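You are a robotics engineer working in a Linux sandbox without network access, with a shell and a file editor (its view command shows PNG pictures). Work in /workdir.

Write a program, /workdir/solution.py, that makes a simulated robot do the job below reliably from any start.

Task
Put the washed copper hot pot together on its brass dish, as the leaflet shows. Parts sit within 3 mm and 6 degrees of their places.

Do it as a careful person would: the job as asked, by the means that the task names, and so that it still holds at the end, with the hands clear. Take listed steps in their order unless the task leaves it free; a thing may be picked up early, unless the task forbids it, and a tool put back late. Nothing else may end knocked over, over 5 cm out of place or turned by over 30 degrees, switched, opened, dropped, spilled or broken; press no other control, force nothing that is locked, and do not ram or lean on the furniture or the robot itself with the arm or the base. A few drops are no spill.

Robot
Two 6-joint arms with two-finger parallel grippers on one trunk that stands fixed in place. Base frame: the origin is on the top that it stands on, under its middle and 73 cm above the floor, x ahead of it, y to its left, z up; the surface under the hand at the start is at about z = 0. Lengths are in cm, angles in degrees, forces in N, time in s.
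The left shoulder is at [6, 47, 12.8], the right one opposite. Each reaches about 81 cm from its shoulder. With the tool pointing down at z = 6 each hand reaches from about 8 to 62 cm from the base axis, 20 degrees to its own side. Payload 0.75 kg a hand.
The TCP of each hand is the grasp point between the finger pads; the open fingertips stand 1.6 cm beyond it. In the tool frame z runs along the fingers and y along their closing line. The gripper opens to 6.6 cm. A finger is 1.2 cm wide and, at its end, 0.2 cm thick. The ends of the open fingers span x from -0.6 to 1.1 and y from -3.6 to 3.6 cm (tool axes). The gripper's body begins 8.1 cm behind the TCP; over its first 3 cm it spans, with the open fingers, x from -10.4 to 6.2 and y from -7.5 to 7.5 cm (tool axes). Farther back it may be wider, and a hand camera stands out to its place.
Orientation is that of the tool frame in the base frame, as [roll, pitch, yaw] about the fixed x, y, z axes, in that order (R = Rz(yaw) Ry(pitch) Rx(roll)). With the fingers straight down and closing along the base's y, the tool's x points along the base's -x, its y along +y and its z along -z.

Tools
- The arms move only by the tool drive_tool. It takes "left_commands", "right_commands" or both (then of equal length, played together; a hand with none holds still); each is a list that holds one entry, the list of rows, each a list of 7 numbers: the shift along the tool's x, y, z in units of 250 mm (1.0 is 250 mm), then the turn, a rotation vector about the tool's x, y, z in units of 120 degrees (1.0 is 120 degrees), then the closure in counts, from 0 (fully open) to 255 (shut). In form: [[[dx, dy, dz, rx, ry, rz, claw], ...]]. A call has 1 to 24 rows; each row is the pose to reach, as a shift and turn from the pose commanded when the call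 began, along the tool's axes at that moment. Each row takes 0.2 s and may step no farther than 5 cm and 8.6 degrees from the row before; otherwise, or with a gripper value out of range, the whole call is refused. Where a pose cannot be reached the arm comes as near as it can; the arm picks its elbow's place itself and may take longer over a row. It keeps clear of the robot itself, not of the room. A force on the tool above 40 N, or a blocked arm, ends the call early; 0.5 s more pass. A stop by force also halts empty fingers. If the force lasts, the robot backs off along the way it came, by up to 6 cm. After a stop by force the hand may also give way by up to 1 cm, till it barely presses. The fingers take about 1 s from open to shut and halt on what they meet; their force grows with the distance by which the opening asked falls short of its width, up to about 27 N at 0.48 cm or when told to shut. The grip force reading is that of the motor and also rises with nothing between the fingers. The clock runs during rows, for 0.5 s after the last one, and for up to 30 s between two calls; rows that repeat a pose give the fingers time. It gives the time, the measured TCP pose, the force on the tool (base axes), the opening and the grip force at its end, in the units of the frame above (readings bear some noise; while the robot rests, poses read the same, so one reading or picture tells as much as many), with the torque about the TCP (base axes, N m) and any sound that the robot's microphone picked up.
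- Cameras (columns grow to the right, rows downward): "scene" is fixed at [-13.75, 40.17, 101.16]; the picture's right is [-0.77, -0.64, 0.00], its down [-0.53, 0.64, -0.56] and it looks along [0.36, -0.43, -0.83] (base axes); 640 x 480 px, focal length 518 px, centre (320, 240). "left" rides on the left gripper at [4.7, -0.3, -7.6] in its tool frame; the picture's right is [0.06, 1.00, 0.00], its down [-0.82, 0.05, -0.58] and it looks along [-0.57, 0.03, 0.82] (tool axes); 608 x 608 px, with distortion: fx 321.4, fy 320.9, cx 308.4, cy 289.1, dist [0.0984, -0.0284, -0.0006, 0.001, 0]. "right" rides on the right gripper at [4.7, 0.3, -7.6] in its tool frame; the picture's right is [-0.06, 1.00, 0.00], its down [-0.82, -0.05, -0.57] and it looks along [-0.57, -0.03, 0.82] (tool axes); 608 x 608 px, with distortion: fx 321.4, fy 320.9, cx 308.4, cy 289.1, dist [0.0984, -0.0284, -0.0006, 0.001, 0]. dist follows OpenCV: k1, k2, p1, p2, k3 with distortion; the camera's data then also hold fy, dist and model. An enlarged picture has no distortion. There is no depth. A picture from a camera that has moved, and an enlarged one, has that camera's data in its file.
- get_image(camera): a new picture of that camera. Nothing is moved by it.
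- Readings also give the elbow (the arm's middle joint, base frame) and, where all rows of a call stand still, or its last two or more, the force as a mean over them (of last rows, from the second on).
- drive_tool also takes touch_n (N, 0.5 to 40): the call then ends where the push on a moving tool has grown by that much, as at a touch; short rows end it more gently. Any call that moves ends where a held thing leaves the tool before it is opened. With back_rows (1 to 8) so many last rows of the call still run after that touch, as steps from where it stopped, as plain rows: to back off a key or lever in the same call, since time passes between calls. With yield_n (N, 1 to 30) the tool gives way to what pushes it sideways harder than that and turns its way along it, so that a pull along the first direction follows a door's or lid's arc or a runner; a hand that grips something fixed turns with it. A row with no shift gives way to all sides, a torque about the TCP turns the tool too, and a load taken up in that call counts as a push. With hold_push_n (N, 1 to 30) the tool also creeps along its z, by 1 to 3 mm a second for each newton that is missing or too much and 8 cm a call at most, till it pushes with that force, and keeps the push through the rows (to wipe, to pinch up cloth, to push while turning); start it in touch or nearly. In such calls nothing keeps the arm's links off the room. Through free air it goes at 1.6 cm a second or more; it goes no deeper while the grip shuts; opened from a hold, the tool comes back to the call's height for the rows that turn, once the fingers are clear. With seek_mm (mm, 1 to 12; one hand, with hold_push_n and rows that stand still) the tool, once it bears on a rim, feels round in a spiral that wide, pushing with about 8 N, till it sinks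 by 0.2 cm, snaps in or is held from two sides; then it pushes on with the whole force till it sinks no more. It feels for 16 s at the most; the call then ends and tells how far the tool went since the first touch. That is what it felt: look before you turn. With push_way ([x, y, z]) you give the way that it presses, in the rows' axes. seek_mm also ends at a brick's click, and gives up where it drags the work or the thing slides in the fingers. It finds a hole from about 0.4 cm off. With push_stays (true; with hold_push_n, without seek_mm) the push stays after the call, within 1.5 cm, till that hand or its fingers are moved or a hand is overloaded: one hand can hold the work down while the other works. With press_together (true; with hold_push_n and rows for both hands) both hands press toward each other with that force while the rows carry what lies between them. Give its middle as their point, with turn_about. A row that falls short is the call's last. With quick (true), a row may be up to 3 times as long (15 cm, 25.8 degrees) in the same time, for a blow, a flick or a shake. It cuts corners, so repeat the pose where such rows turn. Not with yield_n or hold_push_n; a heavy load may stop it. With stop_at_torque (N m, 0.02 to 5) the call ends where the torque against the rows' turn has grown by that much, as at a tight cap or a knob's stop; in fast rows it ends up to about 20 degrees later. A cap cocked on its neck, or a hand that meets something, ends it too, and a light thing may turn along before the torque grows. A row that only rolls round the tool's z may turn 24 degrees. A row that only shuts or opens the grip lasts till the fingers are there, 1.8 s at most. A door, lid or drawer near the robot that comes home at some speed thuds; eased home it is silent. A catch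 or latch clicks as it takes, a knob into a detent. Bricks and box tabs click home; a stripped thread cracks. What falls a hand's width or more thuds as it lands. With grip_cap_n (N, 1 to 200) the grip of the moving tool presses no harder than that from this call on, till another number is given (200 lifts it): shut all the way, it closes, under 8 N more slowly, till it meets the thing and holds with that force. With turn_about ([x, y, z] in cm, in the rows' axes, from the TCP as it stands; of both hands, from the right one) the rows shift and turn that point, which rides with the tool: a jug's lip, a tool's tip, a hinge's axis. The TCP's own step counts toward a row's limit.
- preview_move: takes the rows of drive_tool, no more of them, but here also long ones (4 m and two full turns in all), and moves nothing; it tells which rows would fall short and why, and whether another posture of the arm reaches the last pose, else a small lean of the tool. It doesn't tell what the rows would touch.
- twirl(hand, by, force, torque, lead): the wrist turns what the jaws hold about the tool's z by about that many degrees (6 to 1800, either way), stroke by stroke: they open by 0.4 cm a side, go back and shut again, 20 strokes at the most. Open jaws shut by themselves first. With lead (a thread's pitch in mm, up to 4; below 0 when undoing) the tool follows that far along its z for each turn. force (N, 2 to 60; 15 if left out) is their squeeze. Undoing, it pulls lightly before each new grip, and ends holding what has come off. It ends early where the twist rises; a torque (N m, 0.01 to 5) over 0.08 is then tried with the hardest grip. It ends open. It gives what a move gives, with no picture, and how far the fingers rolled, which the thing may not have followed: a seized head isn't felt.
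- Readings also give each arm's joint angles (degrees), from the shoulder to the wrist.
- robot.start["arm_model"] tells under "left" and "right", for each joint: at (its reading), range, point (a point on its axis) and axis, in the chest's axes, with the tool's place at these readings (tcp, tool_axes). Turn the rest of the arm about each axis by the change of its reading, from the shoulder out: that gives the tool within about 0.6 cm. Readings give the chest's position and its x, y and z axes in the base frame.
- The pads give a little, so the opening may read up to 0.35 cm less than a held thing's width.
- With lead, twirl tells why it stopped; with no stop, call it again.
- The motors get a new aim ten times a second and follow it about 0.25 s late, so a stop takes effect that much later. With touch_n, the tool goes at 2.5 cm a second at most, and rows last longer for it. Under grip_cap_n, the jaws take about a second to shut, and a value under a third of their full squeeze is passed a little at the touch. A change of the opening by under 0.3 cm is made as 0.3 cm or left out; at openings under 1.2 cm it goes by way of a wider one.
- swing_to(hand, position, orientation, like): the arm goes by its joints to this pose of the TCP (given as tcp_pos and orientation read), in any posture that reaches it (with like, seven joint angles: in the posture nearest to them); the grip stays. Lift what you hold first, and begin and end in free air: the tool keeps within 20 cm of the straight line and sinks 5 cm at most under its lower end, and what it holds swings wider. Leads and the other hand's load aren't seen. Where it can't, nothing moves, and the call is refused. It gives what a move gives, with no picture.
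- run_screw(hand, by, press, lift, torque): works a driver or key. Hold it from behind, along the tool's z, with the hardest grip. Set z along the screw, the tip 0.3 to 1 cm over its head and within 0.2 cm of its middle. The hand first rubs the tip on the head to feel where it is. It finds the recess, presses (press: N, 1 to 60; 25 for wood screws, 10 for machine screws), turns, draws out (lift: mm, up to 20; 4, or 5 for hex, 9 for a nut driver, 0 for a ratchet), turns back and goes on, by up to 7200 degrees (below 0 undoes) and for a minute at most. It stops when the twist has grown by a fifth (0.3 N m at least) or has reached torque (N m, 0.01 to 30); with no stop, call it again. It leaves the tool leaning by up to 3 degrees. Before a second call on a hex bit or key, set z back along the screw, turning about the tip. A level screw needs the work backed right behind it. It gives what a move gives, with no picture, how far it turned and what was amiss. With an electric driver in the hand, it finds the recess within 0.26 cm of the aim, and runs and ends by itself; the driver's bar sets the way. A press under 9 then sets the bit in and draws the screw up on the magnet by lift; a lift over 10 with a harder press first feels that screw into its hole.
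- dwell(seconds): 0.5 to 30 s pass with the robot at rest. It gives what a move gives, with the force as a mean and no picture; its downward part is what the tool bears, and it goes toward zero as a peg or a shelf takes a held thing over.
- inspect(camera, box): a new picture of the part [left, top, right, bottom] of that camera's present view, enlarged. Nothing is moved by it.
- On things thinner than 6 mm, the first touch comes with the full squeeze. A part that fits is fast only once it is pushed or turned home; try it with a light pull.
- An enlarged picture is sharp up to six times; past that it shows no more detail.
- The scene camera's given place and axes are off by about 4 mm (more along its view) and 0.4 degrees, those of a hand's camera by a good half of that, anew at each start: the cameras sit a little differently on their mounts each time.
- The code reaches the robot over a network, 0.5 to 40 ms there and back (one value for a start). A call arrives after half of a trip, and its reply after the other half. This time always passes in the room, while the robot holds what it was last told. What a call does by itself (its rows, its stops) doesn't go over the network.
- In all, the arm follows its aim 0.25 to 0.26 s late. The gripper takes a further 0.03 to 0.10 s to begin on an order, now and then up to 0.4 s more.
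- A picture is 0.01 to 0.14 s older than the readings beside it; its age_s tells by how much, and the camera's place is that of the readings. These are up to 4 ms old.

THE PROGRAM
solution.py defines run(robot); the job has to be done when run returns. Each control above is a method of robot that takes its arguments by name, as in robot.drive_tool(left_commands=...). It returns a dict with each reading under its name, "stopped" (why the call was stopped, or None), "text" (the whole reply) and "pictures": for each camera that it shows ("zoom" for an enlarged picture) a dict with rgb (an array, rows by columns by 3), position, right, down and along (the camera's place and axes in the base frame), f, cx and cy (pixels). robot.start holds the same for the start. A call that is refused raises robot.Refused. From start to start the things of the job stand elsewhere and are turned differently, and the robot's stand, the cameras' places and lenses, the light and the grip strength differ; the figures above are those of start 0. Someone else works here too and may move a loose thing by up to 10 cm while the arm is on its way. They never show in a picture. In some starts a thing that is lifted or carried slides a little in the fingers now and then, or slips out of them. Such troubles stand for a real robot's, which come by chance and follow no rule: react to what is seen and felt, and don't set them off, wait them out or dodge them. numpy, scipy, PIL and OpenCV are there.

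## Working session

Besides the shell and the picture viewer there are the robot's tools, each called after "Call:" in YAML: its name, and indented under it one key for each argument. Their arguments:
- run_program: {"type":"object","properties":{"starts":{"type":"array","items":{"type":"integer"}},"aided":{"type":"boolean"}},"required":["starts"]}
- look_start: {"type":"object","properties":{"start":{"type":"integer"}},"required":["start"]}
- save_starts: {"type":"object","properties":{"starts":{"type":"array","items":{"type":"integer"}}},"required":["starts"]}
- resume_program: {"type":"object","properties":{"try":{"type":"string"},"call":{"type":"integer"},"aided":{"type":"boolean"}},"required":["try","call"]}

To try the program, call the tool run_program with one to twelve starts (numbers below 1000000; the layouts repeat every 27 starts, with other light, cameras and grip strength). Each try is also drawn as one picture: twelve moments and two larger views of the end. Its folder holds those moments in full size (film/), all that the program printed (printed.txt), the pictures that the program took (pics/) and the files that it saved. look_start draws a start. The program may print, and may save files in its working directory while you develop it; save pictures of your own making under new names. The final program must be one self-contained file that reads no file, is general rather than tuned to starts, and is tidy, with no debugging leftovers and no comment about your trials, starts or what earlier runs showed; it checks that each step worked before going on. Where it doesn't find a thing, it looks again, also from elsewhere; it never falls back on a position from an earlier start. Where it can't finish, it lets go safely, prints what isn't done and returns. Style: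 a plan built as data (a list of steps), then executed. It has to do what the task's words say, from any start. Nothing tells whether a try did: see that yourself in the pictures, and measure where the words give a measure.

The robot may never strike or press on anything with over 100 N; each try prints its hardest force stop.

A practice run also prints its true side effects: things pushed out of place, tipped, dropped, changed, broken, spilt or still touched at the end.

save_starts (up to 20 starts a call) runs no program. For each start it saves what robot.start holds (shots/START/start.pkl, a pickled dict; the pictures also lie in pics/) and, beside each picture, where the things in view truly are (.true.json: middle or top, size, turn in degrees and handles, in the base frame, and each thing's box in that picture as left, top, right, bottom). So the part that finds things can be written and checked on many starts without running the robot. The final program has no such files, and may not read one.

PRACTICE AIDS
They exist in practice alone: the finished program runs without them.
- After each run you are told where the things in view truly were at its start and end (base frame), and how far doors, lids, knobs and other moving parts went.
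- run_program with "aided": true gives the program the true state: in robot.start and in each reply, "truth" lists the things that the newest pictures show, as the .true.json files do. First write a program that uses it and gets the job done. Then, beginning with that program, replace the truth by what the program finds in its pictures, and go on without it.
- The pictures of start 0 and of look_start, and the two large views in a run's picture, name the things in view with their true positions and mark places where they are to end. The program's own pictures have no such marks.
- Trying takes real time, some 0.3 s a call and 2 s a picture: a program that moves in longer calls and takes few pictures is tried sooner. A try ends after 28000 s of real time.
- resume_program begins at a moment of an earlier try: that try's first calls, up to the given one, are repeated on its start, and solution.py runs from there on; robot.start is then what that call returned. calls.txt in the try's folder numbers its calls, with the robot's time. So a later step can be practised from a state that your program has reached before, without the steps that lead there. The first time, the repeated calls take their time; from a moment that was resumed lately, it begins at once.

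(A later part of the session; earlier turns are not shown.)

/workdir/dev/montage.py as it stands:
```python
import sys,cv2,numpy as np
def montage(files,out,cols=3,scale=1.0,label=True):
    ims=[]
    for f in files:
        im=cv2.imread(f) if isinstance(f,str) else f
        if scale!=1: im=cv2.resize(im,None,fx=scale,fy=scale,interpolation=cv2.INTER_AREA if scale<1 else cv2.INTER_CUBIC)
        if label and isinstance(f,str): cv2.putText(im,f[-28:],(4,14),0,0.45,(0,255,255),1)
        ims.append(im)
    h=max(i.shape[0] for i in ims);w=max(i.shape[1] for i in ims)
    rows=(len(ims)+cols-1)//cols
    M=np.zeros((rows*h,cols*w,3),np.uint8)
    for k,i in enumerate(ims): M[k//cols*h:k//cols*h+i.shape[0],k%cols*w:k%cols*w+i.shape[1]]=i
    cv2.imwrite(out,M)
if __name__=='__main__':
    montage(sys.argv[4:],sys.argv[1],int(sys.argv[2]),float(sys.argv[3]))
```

```bash
cd /workdir; cat src/80_job.py; cat dev/hooks.py
```

```text
# ---------------------------------------------------------------- the job

TILES = [np.array([29.0, y, 0]) for y in (-52, -20, 12, 44)]
SPOTS = [np.array([x, y, 0.0]) for x, y in ((30, 38), (30, -38), (22, 10), (22, -10), (42, 18), (42, -18), (14, 28), (14, -28),
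                                            (42, 52), (42, -52), (18, -62), (18, 62))]
SLIDE = spread(0.5, 7)
NUDGE = spread((0.9, 0.9, 0.15), 3, 6)
PATIENCE = 7


class Job:
    def __init__(self, robot):
        belief = Belief()
        self.arms = [Arm(robot, belief, side) for side in ("left", "right")]
        self.things = {name: Thing(belief, name) for name in ["dish"] + [step.part for step in PLAN]}
        self.planner = Planner(self.arms, self.things)
        self.sight = Sight(robot, belief, self.planner)
        self.built, self.uncalibrated = [], list(self.arms)

    # moving about

    def travel(self, arm, goal):
        arm.follow(self.planner.route(arm, goal))

    def park(self, arm):
        home = pose(DOWN, arm.shoulder[:3, 3] + [21, 0, 13])
        if norm(arm.tool.T[:3, 3] - home[:3, 3]) > 3:
            self.travel(arm, home)

    def rise(self, arm, height):
        """Lifts the hand straight up, as far as it reaches."""
        poses = arm.line(shifted(arm.tool.T, height * UP), 0.2)
        q = arm.solve(poses)
        within = np.isfinite(arm.strain(q))
        beyond = np.maximum.accumulate(~within & np.maximum.accumulate(within) | arm.overstretched(q))
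        if not beyond[0]:
            arm.follow(poses[~beyond])

    def face(self, arm, target, distance, elevation, screens, baseline=None):
        """Brings an empty hand's camera to look at the target. Returns whether there was a way."""
        for tool in self.planner.vantages(arm, target, distance, elevation, screens, baseline)[:4]:
            try:
                route = self.planner.route(arm, tool)
            except Trouble:
                continue
            arm.follow(route)
            arm.grip(OPEN)
            return True
        return False

    # finding things

    def overlook(self, arm, spot, elevation=55):
        """A picture of a spot from well above it, taken into the belief; none if the arm finds no way."""
        self.park(self.planner.other(arm))
        if not self.face(arm, spot, 40, elevation, []):
            return []
        picture = self.sight.snap(arm)
        self.sight.review(picture)
        return [picture]

    def survey(self):
        """Checks that the loose things lie where they did, and searches for those that do not."""
        for arm in self.arms:
            self.park(arm)
        pictures = [self.sight.snap(None, tile, 32) for tile in TILES]
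        fits = [self.sight.review(picture, *self.stack()[1:], learn=False) for picture in pictures]
        for thing in self.planner.known():
            own = [each[thing] for each in fits if thing in each]
            if any(found.good() for found in own):
                thing.in_scene = thing.in_scene or any(found.good(0.45) and found.share > 0.8 for found in own)
            elif thing.in_scene and any(found.share > 0.8 for found in own):
                thing.known = False
        self.sight.discover(pictures)
        while self.uncalibrated and self.things["dish"].known:
            self.sight.discover(self.overlook(self.uncalibrated[0], self.things["dish"].T[:3, 3]))
            self.uncalibrated.pop(0)
        for thing in self.planner.lost():
            if thing.last is not None:
                self.search_near(thing)
        for spot, far in [(spot, far) for far in (False, True) for spot in SPOTS]:
            if self.planner.lost():
                pictures = self.overlook(self.arms[int(spot[1] < 0) ^ far], spot)
                for fallen in (False, True)[:1 + any(thing.last is not None for thing in self.planner.lost())]:
                    self.sight.discover(pictures, fallen=fallen)
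        missing = self.planner.lost()
        if missing:
            for thing in self.planner.known(*self.stack()):
                self.lose(thing)
            raise Trouble("not found: " + ", ".join(thing.name for thing in missing))

    def search_near(self, thing):
        """Looks round the place where a thing was last, from both sides; a dropped one may lie on the stack."""
        place = thing.last * [1, 1, 0]
        floors = [0.6] + thing.dropped * [self.top(each) for each in self.stack() if each.kind in ("dish", "grate", "lid")]
        for arm in sorted(self.arms, key=lambda arm: norm(arm.shoulder[:3, 3] - place)):
            pictures = [] if thing.known else self.overlook(arm, place)
            for fallen, floor in product((False, True)[:1 + thing.dropped], floors):
                centre, radius = (place, 30) if floor < BOARD else (self.things["dish"].middle, 8)
                self.sight.discover(pictures, floor, fallen, lambda p, margin: norm((p - centre)[:2]) < radius + margin)

    def lose(self, thing, dropped=False):
        thing.known, thing.dropped = False, dropped
        thing.reset(thing.T, spread(1, 1))

    # checking the stack

    def stack(self):
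        return [self.things["dish"]] + [self.things[step.part] for step in self.built]

    @staticmethod
    def top(thing):
        return thing.T[2, 3] + thing.shape.lathes[0].profile[:, 1].max()

    def seat(self, step):
        return self.things[step.on].T @ pose(about(2, step.yaw or 0), step.rise * UP)

    def misfit(self, step):
        """How far the part is from its seat: sideways, and in height or tilt at its rim."""
        thing = self.things[step.part]
        miss = inv(self.seat(step)) @ thing.T
        aside = norm(miss[:2, 3]) + (0 if step.yaw is None else 0.3 * thing.shape.radius * abs(miss[1, 0]))
        return aside, abs(miss[2, 3]) + thing.shape.radius * np.radians(angle(miss[:3, 2], UP))

    def sits(self, step):
        aside, height = self.misfit(step)
        return aside < 0.3 and height < 0.3 + 0.01 * self.things[step.part].shape.radius

    def watch(self, arms, step):
        """Measures a part against the stack with those arms' cameras. Returns the stacked parts found missing."""
        thing, base, dish = self.things[step.part], self.things[step.on], self.things["dish"]
        centre = (thing.middle + base.middle) / 2
        radius = max(each.shape.span + norm(each.middle - centre) for each in (thing, base))
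        thing.loosen(spread(0.1, 1.2))
        dish.loosen(spread((0.05, 0.05, 0), 0, 0.3))
        marks = sorted((each for each in self.stack() if each is not thing), key=lambda each: (each is not base, -each.core))
        fits, part_seen = {each: [] for each in marks}, False
        for arm in arms:
            picture = self.sight.snap(arm, centre, radius)
            for each in marks:
                fits[each].append(self.sight.track(picture, each))
            part_seen |= self.sight.track(picture, thing, None if part_seen else SLIDE).good()
        if not any(found.good() for own in fits.values() for found in own):
            self.lose(dish)
            raise Trouble(f"the {base.name} is not where it was")
        if not part_seen:
            if not any(arm.held is thing for arm in self.arms):
                self.lose(thing, dropped=True)
            raise Trouble(f"the {thing.name} was not seen over its seat")
        return [each for each, own in fits.items()
                if any(found.share > 0.45 for found in own) and not any(found.good(0.2) for found in own)]

    def strike_off(self, gone):
        """Takes parts that have left their seats off the list of those done."""
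        for step in list(self.built):
            thing = self.things[step.part]
            if thing in gone and not any(other.on == step.part for other in self.built):
                print(f"Setback: the {thing.name} has left its seat.")
                self.built.remove(step)
                self.lose(thing, dropped=True)

    def gauge_pot(self):
        """Finds from above how the seated pot is turned, since the lids meet along its handles."""
        pot = self.things["pot"]
        lidded = any(thing.parent is pot for thing in self.things.values())
        arms = sorted(self.arms, key=lambda arm: norm(arm.shoulder[:3, 3] - pot.middle))
        for elevation, arm in product((60, 80, 45), arms):
            self.park(self.planner.other(arm))
            if self.face(arm, pot.middle, 32, elevation, [], pot.T[:3, 0]):
                picture = self.sight.snap(arm, pot.middle, pot.shape.span + 2)
                if self.sight.track(picture, pot, NUDGE).good() and self.sight.gauge(picture, pot, 5 * lidded) or lidded:
                    return
        raise Trouble("the pot's handles were not seen")

    # handling parts

    def spot(self, arm, thing):
        picture, before = self.sight.snap(arm), thing.T
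        thing.loosen(spread(0.15, 1.5))
        if not self.sight.track(picture, thing, NUDGE).good():
            self.lose(thing)
            raise Trouble(f"the {thing.name} is not where it was")
        self.sight.review(picture, thing)
        if angle(before[:3, 0], thing.T[:3, 0]) > 20:
            raise Trouble(f"the {thing.name} is turned otherwise than it seemed")

    def pick(self, arm, thing, grasp):
        grip, tool = thing.grip, thing.T @ grasp
        clear = (thing.shape.skin[:, 2].max() - grip.low + 1.3) * UP
        self.planner.tried.append((arm, tool))
        self.park(self.planner.other(arm))
        self.travel(arm, self.planner.hover(arm, thing, tool, clear[2]))
        arm.grip(OPEN)
        self.spot(arm, thing)
        for _ in range(3):
            above = shifted(thing.T @ grasp, clear)
            arm.settle(above, within=0.2)
            self.spot(arm, thing)
            if norm(shifted(thing.T @ grasp, clear)[:3, 3] - above[:3, 3]) < 0.5:
                break
        arm.grip(grip.room)
        tool = thing.T @ grasp
        arm.settle(shifted(tool, clear), within=0.2)
        arm.glide(tool, 0.12)
        if arm.height_over(tool) < 0.7:
            arm.settle(tool, within=0.13, tries=2)
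        if arm.height_over(tool) < 0.5:
            arm.grip(0)
        if not arm.holds(thing):
            arm.grip(grip.room)
            self.lose(thing)
            raise Trouble(f"the fingers did not close on the {thing.name}")
        thing.reset(inv(grasp), spread(0.2, 3), arm.tool)
        arm.held, thing.in_scene = thing, False
        self.rise(arm, 3)
        arm.settle(shifted(tool, 3 * UP), within=0.4)

    def place(self, arm, step, goal):
        thing, base, helper = self.things[step.part], self.things[step.on], self.planner.other(arm)
        seat = inv(base.T) @ goal
        wide, high, low = step.aside, step.high, step.low

        def tool(aside, up):
            T = base.T @ seat @ pose(p=(0, aside, up)) @ inv(thing.local)
            q = arm.solve(T)
            if np.isinf(arm.strain(q)) or arm.overstretched(q):
                raise Trouble(f"the {thing.name} cannot be brought to its seat in this grip")
            return T

        def align():
            for _ in range(4):
                arm.settle(tool(0, low), thing.local[:3, 3])
                self.watch(eyes, step)
                miss = apply(tool(0, low) @ thing.local, thing.shape.skin) - apply(thing.T, thing.shape.skin)
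                if norm(miss[:, :2], axis=1).max() < 0.2 and abs(miss[:, 2]).max() < 0.45:
                    return

        self.travel(arm, tool(wide, high))
        target = goal[:3, 3] + UP
        screens = [screen for screen in self.sight.screens(helper, thing, *self.stack()) if not isinstance(screen[0], Block)]
        eyes = [helper] * self.face(helper, target, 24, 28, screens, unit(arm.camera.T[:3, 3] - target)) + [arm]
        self.watch(eyes, step)
        arm.settle(tool(wide, high), thing.local[:3, 3], within=0.2)
        arm.glide(tool(wide / 3, low + 1), 0.25)
        for _ in range(5):
            align()
            heights = [np.inf]
            for push in 0.25, 0.7, 1.2:
                arm.glide(shifted(tool(0, 0), -push * UP), 0.06)
                heights.append(arm.height_over(tool(0, 0)))
                if not 0.15 < heights[-1] < heights[-2] - 0.04:
                    break
            self.watch(eyes, step)
            if self.misfit(step)[1] < 0.3 + 0.02 * thing.shape.radius:
                break
            slope = (inv(base.T) @ thing.T)[2, 0]
            if step.yaw is not None and abs(slope) > 0.055:
                base.spin(1.3 * np.sign(slope))     # a lid's raised corner lies on a tab of the pot
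            else:
                seat[:2, 3] -= 0.11 * unit((inv(base.T) @ thing.T)[:2, 3])
            arm.glide(tool(0, low), 0.15)
        else:
            raise Trouble(f"the {thing.name} did not go down into its seat")
        self.centre(arm, step, eyes, shifted(tool(0, 0), -0.1 * UP))
        self.release(arm, base)
        for _ in range(2):
            gone = self.watch(eyes, step)
            if self.sits(step):
                local = pose(about(2, heading(thing.local[:3, 0])), (*thing.local[:2, 3], step.rise))
                thing.reset(local, spread((0.04, 0.04, 0.04), 0.25, 0.5), base)
                self.built.append(step)
                return self.strike_off(gone)
        raise Trouble(f"the {thing.name} does not sit right")

    def centre(self, arm, step, eyes, tool):
        """Eases a part that is down in its seat toward the dish's axis, so that the seats' play does not add up."""
        for _ in range(2):
            seat, axis, at = (T[:3, 3] * [1, 1, 0] for T in (self.seat(step), self.things["dish"].T, arm.held.T))
            miss = seat + unit(axis - seat) * min(norm(axis - seat), 0.12) - at
            if norm(miss) < 0.12:
                return
            tool = shifted(tool, 0.8 * miss)
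            arm.glide(tool, 0.06)
            self.watch(eyes, step)

    def set_down(self, arm, goal):
        thing = arm.held
        self.travel(arm, shifted(goal, 3 * UP) @ inv(thing.local))
        picture = self.sight.snap(arm)
        self.sight.track(picture, thing, SLIDE)
        self.sight.review(picture, thing)
        arm.settle(shifted(goal, 1.5 * UP) @ inv(thing.local), thing.local[:3, 3], within=0.3)
        arm.glide(shifted(goal, -0.8 * UP) @ inv(thing.local), 0.1)
        self.release(arm, None)

    def release(self, arm, base):
        thing, arm.held = arm.held, None
        thing.reset(inv(base.T) @ thing.T if base else thing.T, spread(0.15, 2) if base else spread(0.5, 3), base)
        arm.grip(thing.grip.room)
        self.rise(arm, thing.shape.skin[:, 2].max() - thing.grip.low + 2)
        arm.grip(OPEN)

    def let_go(self, arm):
        """Lowers what is held onto whatever lies beneath it."""
        drops = np.outer(np.arange(0, 40, 0.2), UP)
        skins = apply(arm.held.T, arm.held.shape.skin) - drops[:, None]
        touching = clearance(skins, self.planner.obstacles(arm.held)).min(axis=1) < 0.3
        try:
            arm.glide(shifted(arm.tool.T, -drops[touching.argmax()]), 0.1)
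        finally:
            self.release(arm, None)

    def match_lids(self, step):
        """Gives each lid the side of the pot that is easier for it."""
        first, second = self.things["lid 1"], self.things["lid 2"]
        sources = [self.planner.source_costs(lid) for lid in (first, second)]
        seats = [self.planner.seat_costs(first, step, self.seat(step) @ pose(about(2, yaw))) for yaw in (0, 180)]
        costs = np.minimum([[self.planner.transfer_cost(source, seat) for seat in seats] for source in sources], 200)
        if np.trace(costs[::-1]) < np.trace(costs):
            first.name, second.name = second.name, first.name
            self.things.update({lid.name: lid for lid in (first, second)})

    def assemble(self, step):
        if step.yaw is not None:
            self.gauge_pot()
            if not any(self.things[name].parent for name in ("lid 1", "lid 2")):
                self.match_lids(step)
        thing = self.things[step.part]
        for _ in range(3):
            arm, grasp, goal, final = self.planner.leg(thing, step, self.seat(step))
            self.pick(arm, thing, grasp)
            if final:
                return self.place(arm, step, goal)
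            self.set_down(arm, goal)
        raise Trouble(f"found no grip to bring the {thing.name} to its seat")

    def recover(self):
        """Frees both hands: what is still held is set down on the board."""
        for arm in self.arms:
            if arm.held and not arm.holds(arm.held):
                self.lose(arm.held, dropped=True)
                arm.held = None
            if arm.held:
                self.rise(arm, 3.5)
                self.set_down(arm, self.planner.resting_place(arm))
            else:
                arm.grip(max(arm.opening, 2))
                if self.planner.hemmed_in(arm):
                    self.rise(arm, 6)
                arm.grip(OPEN)

    def execute(self, plan):
        """Works through the steps, and after a setback frees the hands, looks again and tries anew."""
        self.planner.setbacks = 0
        while self.planner.setbacks < PATIENCE and len(self.built) < len(plan):
            try:
                if self.planner.setbacks:
                    self.recover()
                self.survey()
                self.assemble(next(step for step in plan if step not in self.built))
                self.planner.setbacks, self.planner.tried = 0, []
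            except Trouble as trouble:
                print(f"Setback: {trouble}.")
                self.planner.setbacks += 1
        return [step for step in plan if step not in self.built]

    def leave(self):
        """Frees the hands and takes them away from the work."""
        for attempt in range(6):
            try:
                for arm in self.arms:
                    if arm.held and attempt > 2:
                        self.let_go(arm)
                if self.planner.setbacks:
                    self.recover()
                for arm in self.arms:
                    self.park(arm)
                return
            except Trouble as trouble:
                print(f"Setback: {trouble}.")
                self.planner.setbacks += 1
        print("Not done: the hands are not back at rest.")


def run(robot):
    job = Job(robot)
    undone = job.execute(PLAN)
    job.leave()
    for step in undone:
        print(f"Not done: the {step.part} is not on the {step.on}.")
    if not undone:
        print("The hot pot stands assembled on its dish.")


# ================================================================ DEV HOOKS
import time as _time, pickle as _pickle, traceback as _tb
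np.set_printoptions(precision=2, suppress=True, linewidth=200)
class _D: pass
D = _D()
def L(*a):
    print(f'[{D.calls}]', *a, file=D.log, flush=True)
def _key(n): return n.split()[-1]
_H = dict(dish=1.8, pan=2.6, grate=1.6, pedestal=6, pot=10, lid=3, pipe=6.6, damper=3.2)
def _truthpose(t):
    n = _key(t['name']); R = about(2, t['yaw']); c = np.array(t['centre'])
    if t['tilt']: R = about(1, -t['tilt']) @ R
    return pose(R, c - R @ [0, 4.4 if n == 'lid' else 0, _H[n] / 2])
class _Robot:
    def __init__(s, r): s.r = r; s.start = r.start; s.Refused = r.Refused
    def __getattr__(s, n):
        def call(**k):
            D.calls += 1; r = getattr(s.r, n)(**k); D.clock = r.get('clock', D.clock); D.force = [r.get(a + '_wrist_force') for a in ('left', 'right')]
            if r.get('truth'): D.truth = r['truth']
            extra = [l for l in r['text'].split('\n') if l and 'joints allow' not in l and not l.startswith(('left_', 'right_', 'chest', 'clock', 'stops so far', 'stopped in'))]
            extra = [l for l in extra if 'stops so far' not in l]
            if n == 'drive_tool' and (r['stopped'] or extra): L('TEXT', (r['stopped'] or '')[:90], extra[:1])
            if n != 'drive_tool': D.pics += 1; D.last = list(r['pictures'].values())[0]
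            return r
        return call
def _wrap(cls, name, before=None, after=None):
    f = getattr(cls, name)
    def g(*a, **k):
        if before: before(*a, **k)
        try: r = f(*a, **k)
        except Trouble as e:
            if not getattr(e, 'told', 0): L('TROUBLE in', name, e); e.told = 1
            raise
        if after: after(r, *a, **k)
        return r
    setattr(cls, name, g)
def _flush():
    if D.pic is not None:
        cv2.imwrite(f'v/{D.piccall:04d}_{D.tag}_{D.pic.arm.side[0] if D.pic.arm else "s"}.jpg', D.im, [1, 80])
    D.pic = None
def _canvas(picture):
    if D.pic is not picture:
        _flush(); D.pic, D.piccall, D.tag, D.row = picture, D.calls, D.phase, 0
        D.im = (255 * (picture.rgb[:, :, ::-1] / 255.) ** .6).astype(np.uint8).copy()
_measure = Sight.measure
def _m(self, picture, frame, shape, blur, screens, need=.3, scales=(1, .4, 0), learn=True):
    cam = picture.eye.T @ picture.offset; T0 = frame.T; prior = self.belief.doubt(frame, picture.eye) + blur
    f = _measure(self, picture, frame, shape, blur, screens, need, scales, learn)
    name = getattr(frame, 'name', 'fingers'); st = step_between(T0, f.T); good = f.good(need)
    if not learn and picture.arm: D.alt.append(f'{f.support:.2f}'); return f
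    alt, D.alt = D.alt, []
    if f.count < 12: return f
    _canvas(picture)
    if picture.arm and good: D.fits.append(dict(call=D.calls, name=name, phase=D.phase, view=inv(cam) @ f.T, cam=cam, T=f.T, support=f.support, count=f.count, share=f.share, screens=[(next((k for k, v in SHAPES.items() if v is s), None) or s.__dict__, S) for s, S in screens]))
    px, n, m, _ = outline(picture, cam, shape, f.T, screens)
    if len(px):
        s, e = picture.peaks(px, n, 4); w = pull(s, e, m, np.zeros(6), 1.)[0]
        for p, k in zip(px, w): cv2.circle(D.im, tuple(np.rint(p * 8).astype(int)), 7, ((0, 255, 0) if good else (255, 255, 0)) if k > .3 else (255, 0, 255), -1, cv2.LINE_AA, 3)
    D.row += 1; cv2.putText(D.im, f'{name} {f.support:.2f}', (4, 14 + 16 * D.row), 0, .5, (0, 255, 255), 1)
    L('   fit', picture.arm.side[0] if picture.arm else 's', name, 'OK ' if good else 'BAD', f'{f.support:.2f}/{f.count}/{f.share:.1f} step', st[:3], np.degrees(st[3:]).round(1), f'chi {np.sqrt(st @ inv(prior) @ st):.1f} sd {np.sqrt(np.trace(prior[:3, :3]) / 3):.2f}', *alt)
    return f
Sight.measure = _m
def _phase(p): D.phase = p.replace(' ', '')
def _rel(job, step):
    th = job.things[step.part]; m = inv(job.seat(step)) @ th.T; sd = np.sqrt(np.diag(th.belief.doubt(th, job.things[step.on])))
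    return f'rel {m[:3, 3]} tilt {angle(m[:3, 2], UP):.1f} yaw {heading(m[:3, 0]):.1f} sd {sd[:3]} misfit {np.array(job.misfit(step))}'
_wrap(Job, 'pick', lambda s, arm, th, g: (_phase('pick' + th.name), L('PICK', th.name, arm.side, 'lean', round(float(np.degrees(np.arcsin(g[2, 0])))), th.T[:3, 3], 'tilt', round(angle(th.T[:3, 2], UP)), 'q', arm.solve(th.T @ g).round(), 't', D.clock)))
_wrap(Job, 'place', lambda s, arm, st, *a: (_phase('place' + st.part), L('PLACE', st.part, arm.side)))
_wrap(Job, 'set_down', lambda s, arm, g: (_phase('down' + arm.held.name), L('SETDOWN', g[:3, 3])))
_wrap(Job, 'watch', None, lambda r, s, arms, step: L('  watch None', _rel(s, step), [t.name for t in r]))
_wrap(Job, 'release', lambda s, arm, base: L('  release'))
_wrap(Planner, 'route', None, lambda r, s, arm, goal: L('  route', arm.side, len(r), 'to', goal[:3, 3], 'zmax', r[:, 2, 3].max().round(1), 'q', arm.solve(goal).round()))
_wrap(Arm, 'grip', None, lambda r, s, o: L('  grip', o, '->', s.opening))
def _c0(s, *a, **k): D.c0 = D.calls
_wrap(Arm, 'settle', _c0, lambda r, s, goal, point=(0, 0, 0), within=.1, tries=0: L('  settle', D.calls - D.c0, 'calls, off', apply(s.tool.T, point) - apply(goal, point), f'{np.degrees(norm(step_between(goal, s.tool.T)[3:])):.1f}', 'sag', s.sag))
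_wrap(Arm, 'glide', None, lambda r, s, goal, pace: pace != .25 and L('  glide off', (s.tool.T - goal)[:3, 3], 'lag-sag', s.aim - s.joints.read - s.sag))
_wrap(Job, 'survey', lambda s: (_phase('survey'), L('SURVEY')))
_wrap(Job, 'recover', lambda s: (_phase('recover'), L('RECOVER')))
_wrap(Job, 'overlook', lambda s, arm, spot, *a: L(' overlook', arm.side, spot, 'lost', [t.name for t in s.planner.lost()]))
_wrap(Job, 'assemble')
_wrap(Job, 'gauge_pot', lambda s: (_phase('gauge'), L('GAUGE')))
_wrap(Job, 'centre', lambda s, *a: L('  centre'), lambda r, s, arm, *a: L('  centred', (arm.held.T - s.things['dish'].T)[:2, 3]))
_wrap(Sight, 'adopt', None, lambda r, s, pic, th, T: L(' ADOPT', th.name, pic.arm.side if pic.arm else 'scene', th.middle, 'tilt', round(angle(th.T[:3, 2], UP))))
_wrap(Sight, 'matches', None, lambda r, s, pic, kind, floor, fallen, *a: r and max(q for q, _ in r) > .35 and L('   match', kind, floor, fallen, [(round(float(q), 2), (pic.eye.T @ T)[:3, 3].round().tolist()) for q, T in r if q > .35]))
_wrap(Frame, 'spin', lambda s, d: L('  SPIN', d))
_hy = handle_yaw
def handle_yaw(*a):
    y = _hy(*a)
    L('   handle yaw', y)
    return y
_run = run
def run(robot):
    import os; os.makedirs('v', exist_ok=True)
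    D.log, D.calls, D.pics, D.pic, D.phase, D.truth, D.clock = open('log.txt', 'w'), 0, 0, None, 'start', [], 0
    D.fits = []; D.alt = []; t0 = _time.time(); c0 = _time.process_time()
    try: _run(_Robot(robot))
    except Exception: L(_tb.format_exc()); print(_tb.format_exc()[-200:])
    finally: _flush(); _pickle.dump(D.fits, open('fits.pkl', 'wb'))
    print(f'calls {D.calls} pics {D.pics} wall {_time.time() - t0:.0f} cpu {_time.process_time() - c0:.0f} clock {D.clock}')
```

```bash
cd /workdir; head -90 runs/028_start289/log.txt | cut -c1-220; cat runs/028_start289/printed.txt; python3 dev/montage.py /tmp/m.png 3 0.8 runs/028_start289/v/0030* runs/028_start289/v/0031* runs/028_start289/v/0037* runs/028_start289/v/0038* runs/028_start289/v/0150* runs/028_start289/v/0151*
```

```text
[0]    fit l fingers OK  0.92/120/1.0 step [-0.2   0.06 -0.18] [0.2 0.1 0. ] chi 1.6 sd 0.20
[0]    fit r fingers OK  0.91/120/1.0 step [ 0.06 -0.05 -0.12] [-0.1  0.  -0.1] chi 0.9 sd 0.20
[0] SURVEY
[0]   route left 20 to [27.01 46.99 25.8 ] zmax 25.8 q [  0. -17. 100.   0.  97.  -0.]
[1]   route right 10 to [ 27.01 -47.01  25.8 ] zmax 25.8 q [ -0. -17. 100.   0.  97.  -0.]
[6]    match dish 0.6 False [(0.72, [29.0, 13.0, 1.0])]
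[6]    match dish 0.6 False [(0.69, [29.0, 13.0, 1.0]), (0.68, [29.0, 13.0, 1.0])]
[6]    match dish 0.6 False [(0.69, [29.0, 13.0, 1.0])]
[6]    match lid 0.6 False [(0.38, [43.0, -37.0, 1.0])]
[6]    match lid 0.6 False [(0.39, [42.0, -36.0, 1.0])]
[6]    match lid 0.6 False [(0.63, [16.0, 29.0, 1.0])]
[6]    match pot 0.6 False [(0.65, [40.0, -35.0, 1.0])]
[6]    match pot 0.6 False [(0.64, [41.0, -35.0, 1.0])]
[6]    fit s dish OK  0.57/804/0.9 step [-0.14  0.12  0.18] [0.1 0.2 0. ] chi 0.2 sd 6.59
[6]  ADOPT dish scene [28.45 12.92  1.74] tilt 0
[6]    fit s pot OK  0.64/475/1.0 step [ 0.02 -0.03 -0.02] [-0. -0. -0.] chi 0.0 sd 6.58
[6]    handle yaw -85.79258790612221
[6]  ADOPT pot scene [ 40.17 -34.7    5.56] tilt 0
[6]    fit s lid 1 OK  0.53/144/0.8 step [ 0.14 -0.08 -0.22] [-0.1 -0.1  0. ] chi 0.4 sd 6.56
[6]  ADOPT lid 1 scene [17.99 33.13  1.89] tilt 2
[6]    match damper 0.6 False [(0.61, [25.0, -42.0, 1.0])]
[6]    match damper 0.6 False [(0.65, [25.0, -43.0, 1.0]), (0.56, [28.0, 13.0, 1.0])]
[6]    match damper 0.6 False [(0.41, [28.0, 14.0, 1.0])]
[6]    match damper 0.6 False [(0.54, [28.0, 13.0, 1.0])]
[6]    match grate 0.6 False [(0.81, [20.0, -18.0, 1.0])]
[6]    match grate 0.6 False [(0.67, [20.0, -17.0, 1.0])]
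[6]    match grate 0.6 False [(0.68, [20.0, -17.0, 1.0])]
[6]    match pan 0.6 False [(0.75, [22.0, -4.0, 1.0]), (0.38, [19.0, -17.0, 1.0])]
[6]    match pan 0.6 False [(0.78, [23.0, -5.0, 0.0]), (0.48, [20.0, -17.0, 1.0])]
[6]    match pan 0.6 False [(0.72, [22.0, -4.0, 1.0]), (0.43, [20.0, -17.0, 1.0]), (0.39, [3.0, -0.0, 1.0])]
[6]    match pan 0.6 False [(0.77, [22.0, -4.0, 1.0])]
[6]    match pedestal 0.6 False [(0.64, [47.0, 16.0, 1.0])]
[6]    match pedestal 0.6 False [(0.65, [47.0, 16.0, 1.0])]
[6]    match pipe 0.6 False [(0.75, [27.0, -30.0, 0.0])]
[6]    match pipe 0.6 False [(0.74, [27.0, -29.0, 0.0])]
[6]    match pipe 0.6 False [(0.71, [27.0, -30.0, 0.0])]
[6]    fit s grate OK  0.84/134/1.0 step [ 0.43 -0.64 -0.61] [-0.7  0.1  0. ] chi 0.9 sd 6.58
[6]  ADOPT grate scene [ 19.99 -18.02   1.57] tilt 1
[6]    fit s pan OK  0.70/246/1.0 step [ 0.47 -0.51 -0.62] [-0.1 -0.3 -0. ] chi 0.8 sd 6.58
[6]  ADOPT pan scene [22.79 -4.85  1.52] tilt 0
[6]    fit s pipe OK  0.70/311/1.0 step [ 0.12 -0.18 -0.15] [ 0.  0. -0.] chi 0.2 sd 6.59
[6]  ADOPT pipe scene [ 26.72 -29.78   3.75] tilt 1
[6]    fit s damper OK  0.64/136/1.0 step [ 0.57 -0.98 -0.71] [-0.2 -0.3 -0. ] chi 0.9 sd 6.60
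[6]  ADOPT damper scene [ 25.63 -43.37   2.04] tilt 2
[6]    fit s pedestal OK  0.53/448/1.0 step [ 0.15 -0.08 -0.13] [-0.1 -0.1  0. ] chi 0.2 sd 6.57
[6]  ADOPT pedestal scene [46.99 16.04  3.74] tilt 0
[6]  overlook left [28.53 12.71  0.81] lost ['lid 2']
[6]   route left 17 to [21.69 23.1  23.21] zmax 25.4 q [-57. -17. 107.   0.  68.   3.]
[7]   grip 6.6 -> 6.61
[8]    fit l dish OK  0.47/962/1.0 step [ 0.95 -1.64  1.97] [-2.1 -1.9  0.1] chi 1.6 sd 1.71
[8]    fit l pot OK  0.44/413/1.0 step [-0.41 -0.46 -0.21] [ 0.3 -1.2 -0.7] chi 1.7 sd 1.12
[8]    handle yaw None
[8]    fit l pedestal BAD 0.36/23/0.1 step [ 0.05 -0.    0.06] [ 0.2 -0.2  0.1] chi 0.6 sd 0.34
[8]    fit l pan OK  0.52/52/0.3 step [-0.33  0.3   0.36] [ 0.1  0.  -0. ] chi 1.1 sd 0.41
[8]    fit l pipe OK  0.52/79/0.4 step [ 0.05 -0.17 -0.18] [-0.  -0.  -0.1] chi 0.6 sd 0.50
[8]    match lid 0.6 False [(0.58, [43.0, 27.0, 1.0])]
[8]    fit l lid 2 OK  0.52/152/0.6 step [-0.04  0.01  0.04] [0.2 0.  0.1] chi 0.1 sd 6.55
[8]  ADOPT lid 2 left [45.16 30.12  2.29] tilt 1
[8]  overlook right [28.46 12.49  0.81] lost []
[8]   route left 16 to [27.01 46.99 25.8 ] zmax 25.8 q [ -1. -17.  98.   1.  96.   1.]
[9]   route right 25 to [24.17  1.05 23.23] zmax 25.8 q [69. 27. 59. -0. 71. -3.]
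[11]   grip 6.6 -> 6.61
[12]    fit r dish OK  0.49/963/1.0 step [ 0.48 -0.45 -0.1 ] [ 1.6  0.  -4.4] chi 2.2 sd 1.82
[12]    fit r lid 1 OK  0.66/77/0.3 step [-0.29 -0.09  0.11] [ 0.  -0.3  0.7] chi 0.6 sd 0.53
[12]    fit r lid 2 OK  0.48/200/0.8 step [ 0.11 -0.1  -0.48] [ 0.1  0.3 -0.2] chi 1.8 sd 0.32
[12]    fit r pedestal OK  0.54/84/0.2 step [-0.11  0.09  0.04] [-0.1  0.   0.1] chi 0.5 sd 0.35
[12] PICK pan left lean -10 [22.24 -5.36  0.59] tilt 0 q [-73.  48.  59.   1.  60.   3.] t 36.8
[12]   route right 25 to [ 27.01 -47.01  25.8 ] zmax 25.8 q [ -2. -17. 101.   1.  96.  -1.]
[14]   route left 27 to [21.78 -3.48 12.2 ] zmax 24.9 q [-73.  39.  57.   1.  71.   3.]
[16]   grip 6.6 -> 6.61
[17]    fit l pan OK  0.59/400/1.0 step [-0.42 -0.35 -1.32] [-0.7 -0.7  0. ] chi 3.1 sd 0.46 0.59 0.59
[17]    fit l pot OK  0.55/449/1.0 step [ 0.13 -0.2   0.09] [-0.5 -0.4 -0. ] chi 1.1 sd 0.34
[17]    handle yaw 0.17871302366256714
[17]    fit l grate OK  0.84/120/1.0 step [ 0.24 -0.38 -0.44] [-0.2 -0.3  0. ] chi 1.0 sd 0.43
[17]    fit l pipe OK  0.63/276/1.0 step [-0.04  0.02  0.03] [ 0.1  0.  -0. ] chi 0.3 sd 0.25
[17]    fit l damper OK  0.42/86/0.7 step [-0.03  0.04  0.11] [ 0.3 -0.2  0. ] chi 0.6 sd 0.56
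[19]   settle 2 calls, off [-0.01  0.1  -0.43] 0.6 sag [-0.03 -0.74  0.11 -0.59 -0.08  0.16]
[20]    fit l pan OK  0.47/482/1.0 step [ 0.    0.09 -0.05] [-0.1  0.2  0.1] chi 0.5 sd 0.23 0.47 0.47
[20]    fit l pot OK  0.58/367/0.9 step [ 0.09 -0.07  0.06] [-0.5 -0.2  0. ] chi 1.1 sd 0.22
[20]    handle yaw 0.07407141476869583
[20]    fit l grate OK  0.68/172/0.9 step [-0.02 -0.01 -0.05] [-0.3 -0.   0.1] chi 0.6 sd 0.17
[20]    fit l pipe OK  0.60/336/1.0 step [-0.02  0.12  0.06] [ 0.  -0.2  0. ] chi 0.6 sd 0.19
[20]    fit l damper OK  0.34/91/0.6 step [0.02 0.   0.03] [ 0.4 -0.3  0.1] chi 0.5 sd 0.29
[20]   grip 6.6 -> 6.61
[20]   settle 0 calls, off [-0.02 -0.   -0.37] 0.7 sag [-0.03 -0.74  0.11 -0.59 -0.08  0.16]
[21]   glide off [-0.18  0.15  0.44] lag-sag [ 0.07  0.81 -0.54  0.18 -0.13 -0.06]
[23]   settle 2 calls, off [-0.02 -0.03 -0.02] 0.1 sag [ 0.06 -0.46 -0.06 -0.63  0.02  0.14]
[24]   grip 0 -> 5.04
[26]   settle 1 calls, off [-0.14  0.12 -0.12] 0.4 sag [ 0.11 -0.45 -0.52 -0.49 -0.14  0.2 ]
[26] PLACE pan left
Setback: the pan was not seen over its seat.
Setback: the pan was not seen over its seat.
Setback: the pan was not seen over its seat.
Setback: the pan was not seen over its seat.
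Setback: the pan was not seen over its seat.
Setback: the pan was not seen over its seat.
Setback: the pan was not seen over its seat.
Not done: the pan is not on the dish.
Not done: the grate is not on the pan.
Not done: the pedestal is not on the dish.
Not done: the pot is not on the pedestal.
Not done: the lid 1 is not on the pot.
Not done: the lid 2 is not on the pot.
Not done: the pipe is not on the pot.
Not done: the damper is not on the pipe.
calls 272 pics 77 wall 394 cpu 37 clock 609.8
```

View /tmp/m.png

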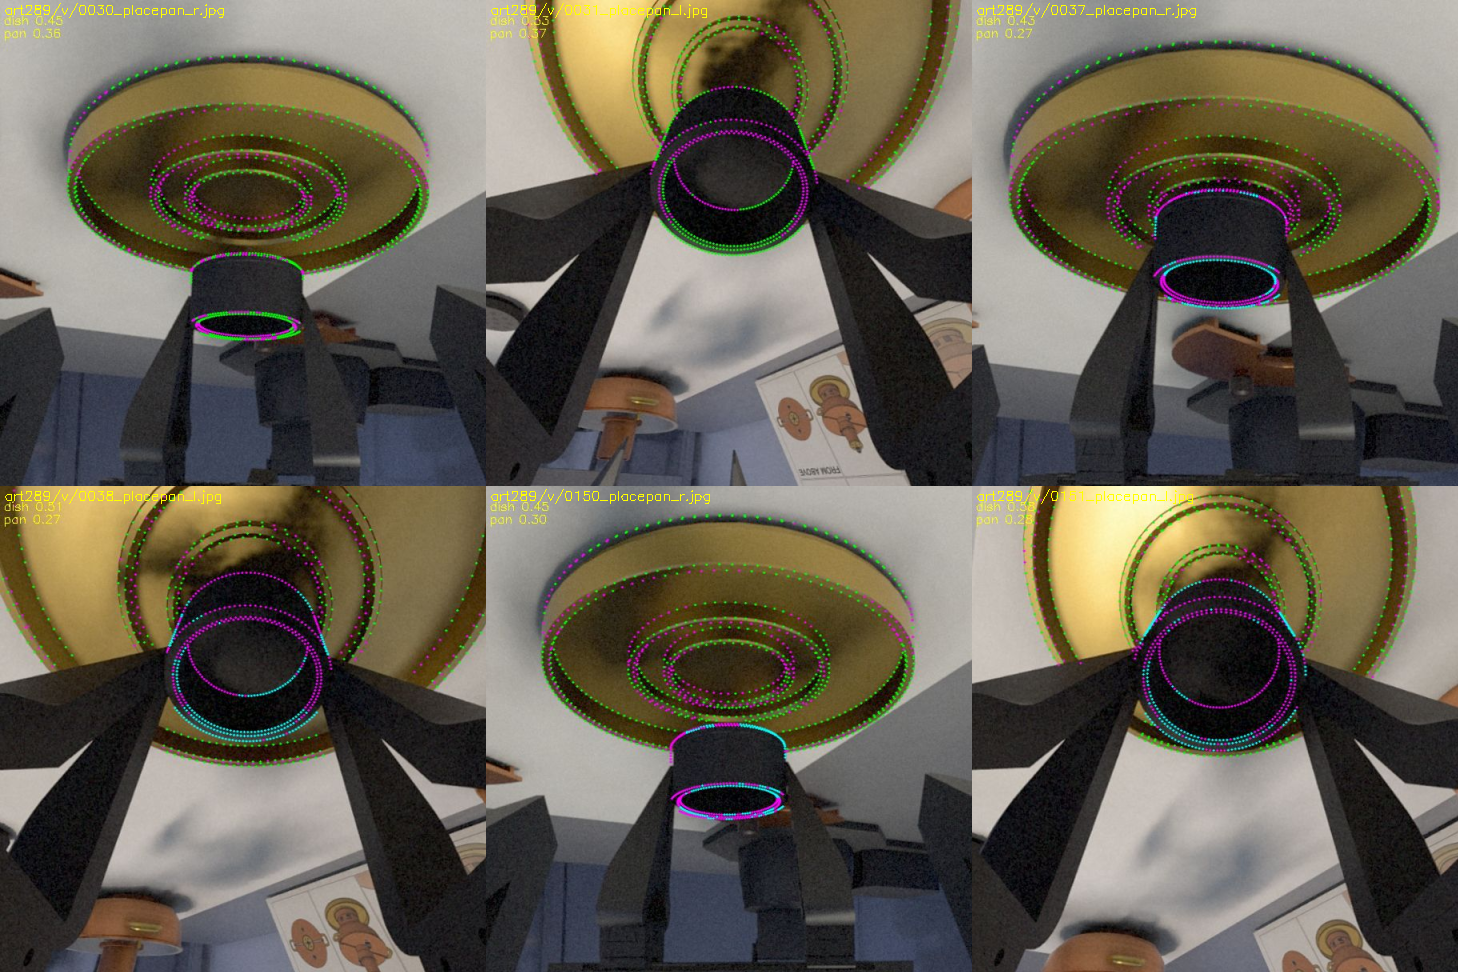

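```bash
cd /workdir; grep -h "fit [lr]" runs/02[3-8]*/log.txt | grep BAD | awk '{n=$4; k=5; if ($5 ~ /^[12]$/) k=6; split($(k+1),a,"/"); if (a[2]>=25 && a[3]>=0.45) {b=int(a[1]*20)/20; c[n" "b]++}} END {for (k in c) print k, c[k]}' | sort | column -c 200; echo; grep -h "fit [lr]" runs/02[3-8]*/log.txt | grep OK | awk '{n=$4; k=5; if ($5 ~ /^[12]$/) k=6; split($(k+1),a,"/"); if (a[2]>=25 && a[3]>=0.45) {b=int(a[1]*20)/20; c[n" "b]++}} END {for (k in c) print k, c[k]}' | sort | column -c 200
```

```text
bash: column: command not found
bash: column: command not found
```

```bash
cd /workdir; cat runs/028_start282/printed.txt; grep -v "fit \|match\|handle yaw" runs/028_start282/log.txt | awk '/PICK pot/{f=1} f' | head -120 | cut -c1-200
```

```text
Setback: the grate is not where it was.
Setback: the pot cannot be brought to its seat in this grip.
Setback: the right arm was stopped on its way.
Setback: the right arm was stopped on its way.
Setback: the left arm was stopped on its way.
Setback: the left arm was stopped on its way.
Setback: the left arm was stopped on its way.
Setback: the left arm was stopped on its way.
Setback: the left arm was stopped on its way.
Setback: the left arm was stopped on its way.
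Setback: the left arm was stopped on its way.
Not done: the pot is not on the pedestal.
Not done: the lid 1 is not on the pot.
Not done: the lid 2 is not on the pot.
Not done: the pipe is not on the pot.
Not done: the damper is not on the pipe.
calls 255 pics 71 wall 348 cpu 36 clock 495.1
[157] PICK pot right lean -50 [ 39.11 -28.37   0.89] tilt 0 q [   7.   25.  100.   50.   74. -125.] t 303.0
[157]   route right 28 to [ 41.51 -37.13  19.75] zmax 26.0 q [  -6.   21.   85.   43.   96. -118.]
[159]   grip 6.6 -> 6.59
[162]   settle 2 calls, off [-0.13 -0.01 -0.08] 0.3 sag [ 0.07 -0.36 -0.07 -0.12 -0.23  0.21]
[163]   grip 6.6 -> 6.59
[163]   settle 0 calls, off [-0.16 -0.02 -0.06] 0.3 sag [ 0.07 -0.36 -0.07 -0.12 -0.23  0.21]
[164]   glide off [0.11 0.11 0.16] lag-sag [-0.14  0.14  0.14 -0.14  0.18 -0.13]
[165]   settle 1 calls, off [ 0.01  0.11 -0.01] 0.0 sag [-0.01 -0.39 -0.05 -0.17 -0.18  0.19]
[166]   grip 0 -> 4.55
[168]   settle 1 calls, off [-0.15 -0.15 -0.47] 0.9 sag [ 0.06 -0.91 -0.48  0.28 -0.09  0.24]
[168] PLACE pot right
[168]   route right 37 to [40.68  9.85 18.84] zmax 19.9 q [59. 45. 50. -0. 36. -4.]
[170]   route left 26 to [41.22 26.43 19.6 ] zmax 25.2 q [ -9.  14.  94. -51.  74. 105.]
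[172]   grip 6.6 -> 6.6
[174] TROUBLE in place the pot cannot be brought to its seat in this grip
[174] RECOVER
[174]   grip 6.6 -> 6.6
[174]   grip 6.6 -> 6.6
[175] SETDOWN [ 42.2 -12.    0.8]
[175]   route right 38 to [ 42.33 -11.87  12.74] zmax 21.4 q [ 57.  29.  85. -48.  52.  80.]
[176] TEXT stopped in row 3 (right hand): the force on the tool passed its limit at 40 N (the reading []
[177] TEXT stopped in row 5 (right hand): the force on the tool passed its limit at 40 N (the reading []
[178] TEXT stopped in row 5 (right hand): the force on the tool passed its limit at 40 N (the reading []
[179] TEXT stopped in row 5 (right hand): the force on the tool passed its limit at 40 N (the reading []
[179] TROUBLE in set_down the right arm was stopped on its way
[179] RECOVER
[179]   grip 6.6 -> 6.6
[179]   grip 6.6 -> 6.6
[180] SETDOWN [ 38.2 -12.    0.8]
[180]   route right 37 to [ 38.03 -11.91  12.74] zmax 20.5 q [ 33.  28.  85.  45.  62. -96.]
[181] TEXT stopped in row 4 (right hand): the force on the tool passed its limit at 40 N (the reading []
[182] TEXT stopped in row 5 (right hand): the force on the tool passed its limit at 40 N (the reading []
[183] TEXT stopped in row 4 (right hand): the force on the tool passed its limit at 40 N (the reading []
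[184] TEXT stopped in row 5 (right hand): the force on the tool passed its limit at 40 N (the reading []
[184] TROUBLE in set_down the right arm was stopped on its way
[184] RECOVER
[184]   grip 6.6 -> 6.6
[184]   grip 6.6 -> 6.6
[185] SETDOWN [ 38.2 -12.    0.8]
[185]   route right 37 to [ 38.33 -11.87  12.74] zmax 19.2 q [ 62.  25.  90. -49.  53.  85.]
[190]   settle 2 calls, off [-0.12  0.01 -0.22] 0.7 sag [ 0.   -0.82  0.58 -0.25  0.4  -0.56]
[191]   glide off [0.14 0.18 0.8 ] lag-sag [-0.06  0.64  0.39  0.31 -0.21  0.25]
[191]   release
[192]   grip 6.6 -> 6.56
[193]   grip 6.6 -> 6.56
[193] SURVEY
[193]   route left 26 to [26.99 47.   25.79] zmax 25.8 q [  0. -17.  99.   1.  98.   1.]
[195]   route right 19 to [ 26.99 -47.    25.79] zmax 25.8 q [  1. -16.  99.  -2.  98.  -1.]
[200] PICK pot left lean -50 [ 38.46 -11.76   0.79] tilt 1 q [-62.  50.  59.   7.  22.  -5.] t 395.6
[200]   route left 26 to [33.62 -3.97 19.66] zmax 26.2 q [-63.  26.  78.   7.  27.  -6.]
[202]   grip 6.6 -> 6.6
[205]   settle 2 calls, off [0.03 0.13 0.27] 0.2 sag [-0.03  0.05 -0.68 -0.35 -0.03  0.56]
[206]   grip 6.6 -> 6.6
[206]   settle 0 calls, off [-0.03  0.11  0.28] 0.2 sag [-0.03  0.05 -0.68 -0.35 -0.03  0.56]
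[207]   glide off [ 0.01 -0.21  0.01] lag-sag [ 0.05 -0.38  0.71  0.33 -0.33 -0.16]
[209]   settle 2 calls, off [ 0.06 -0.01 -0.28] 0.5 sag [-0.05 -0.31 -0.44 -0.65 -0.42  0.93]
[210]   grip 0 -> 4.56
[213] TEXT stopped in row 3 (left hand): the force on the tool passed its limit at 40 N (the readings []
[214] TEXT stopped in row 8 (left hand): the force on the tool passed its limit at 40 N (the readings []
[215] TEXT stopped in row 8 (left hand): the force on the tool passed its limit at 40 N (the readings []
[216] TEXT stopped in row 8 (left hand): the force on the tool passed its limit at 40 N (the readings []
[216] TROUBLE in glide the left arm was stopped on its way
[216] RECOVER
[217] SETDOWN [ 34.2 -12.    0.8]
[217]   route left 7 to [ 34.22 -12.02  12.83] zmax 12.8 q [-70.  47.  59.  38.  34. -48.]
[218] TEXT stopped in row 4 (left hand): the force on the tool passed its limit at 40 N (the readings []
[219] TEXT stopped in row 5 (left hand): the force on the tool passed its limit at 40 N (the readings []
[220] TEXT stopped in row 5 (left hand): the force on the tool passed its limit at 40 N (the readings []
[221] TEXT stopped in row 5 (left hand): the force on the tool passed its limit at 40 N (the readings []
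[221] TROUBLE in set_down the left arm was stopped on its way
[221] RECOVER
[222] SETDOWN [ 34.2 -12.    0.8]
[222]   route left 4 to [ 34.22 -12.02  12.83] zmax 12.8 q [-70.  47.  59.  38.  34. -48.]
[223] TEXT stopped in row 2 (left hand): the force on the tool passed its limit at 40 N (the readings []
[224] TEXT stopped in row 4 (left hand): the force on the tool passed its limit at 40 N (the readings []
[225] TEXT stopped in row 5 (left hand): the force on the tool passed its limit at 40 N (the readings []
[226] TEXT stopped in row 4 (left hand): the force on the tool passed its limit at 40 N (the readings []
[226] TROUBLE in set_down the left arm was stopped on its way
[226] RECOVER
[227] TEXT stopped in row 7 (left hand): the force on the tool passed its limit at 40 N (the readings []
[228] TEXT stopped in row 2 (left hand): the force on the tool passed its limit at 40 N (the readings []
[229] TEXT stopped in row 2 (left hand): the force on the tool passed its limit at 40 N (the readings []
[230] TEXT stopped in row 2 (left hand): the force on the tool passed its limit at 40 N (the readings []
[230] TROUBLE in recover the left arm was stopped on its way
[230] RECOVER
[231] SETDOWN [34.2 32.   0.8]
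[231]   route left 54 to [34.19 31.97 12.83] zmax 18.2 q [ -1.  14. 110. -48.  80. 126.]
[232] TEXT stopped in row 2 (left hand): the force on the tool passed its limit at 40 N (the readings []
[233] TEXT stopped in row 3 (left hand): the force on the tool passed its limit at 40 N (the readings []
[234] TEXT stopped in row 4 (left hand): the force on the tool passed its limit at 40 N (the readings []
[235] TEXT stopped in row 4 (left hand): the force on the tool passed its limit at 40 N (the readings []
[235] TROUBLE in set_down the left arm was stopped on its way
[235] RECOVER
[236] SETDOWN [30.2 -8.   0.8]
[236]   route left 19 to [30.2  -8.03 12.83] zmax 13.7 q [-59.  37.  75. -48.  33.  66.]
[237] TEXT stopped in row 3 (left hand): the force on the tool passed its limit at 40 N (the readings []
[238] TEXT stopped in row 5 (left hand): the force on the tool passed its limit at 40 N (the readings []
[239] TEXT stopped in row 5 (left hand): the force on the tool passed its limit at 40 N (the readings []
[240] TEXT stopped in row 3 (left hand): the force on the tool passed its limit at 40 N (the readings []
[240] TROUBLE in set_down the left arm was stopped on its way
[240] RECOVER
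[241] SETDOWN [30.2 -8.   0.8]
[241]   route left 23 to [30.19 -8.03 12.83] zmax 13.9 q [-55.  42.  66. -52.  49.  80.]
[242] TEXT stopped in row 5 (left hand): the force on the tool passed its limit at 40 N (the readings []
[243] TEXT stopped in row 4 (left hand): the force on the tool passed its limit at 40 N (the readings []
[244] TEXT stopped in row 3 (left hand): the force on the tool passed its limit at 40 N (the readings []
[245] TEXT stopped in row 4 (left hand): the force on the tool passed its limit at 40 N (the readings []
[245] TROUBLE in set_down the left arm was stopped on its way
[246] TEXT stopped in row 4 (left hand): the force on the tool passed its limit at 40 N (the readings []
[247]   glide off [ 0.05 -0.31  2.19] lag-sag [-0.01  1.56  0.67  0.35 -0.   -0.08]
[247]   release
[248]   grip 6.6 -> 6.56
[249]   grip 6.6 -> 6.56
[249] RECOVER
[250]   grip 6.56 -> 6.56
[251]   grip 6.6 -> 6.56
[252]   grip 6.56 -> 6.56
[253]   grip 6.6 -> 6.56
[253]   route left 30 to [26.99 47.   25.79] zmax 25.8 q [  0. -17. 100.   1.  98.   1.]
```

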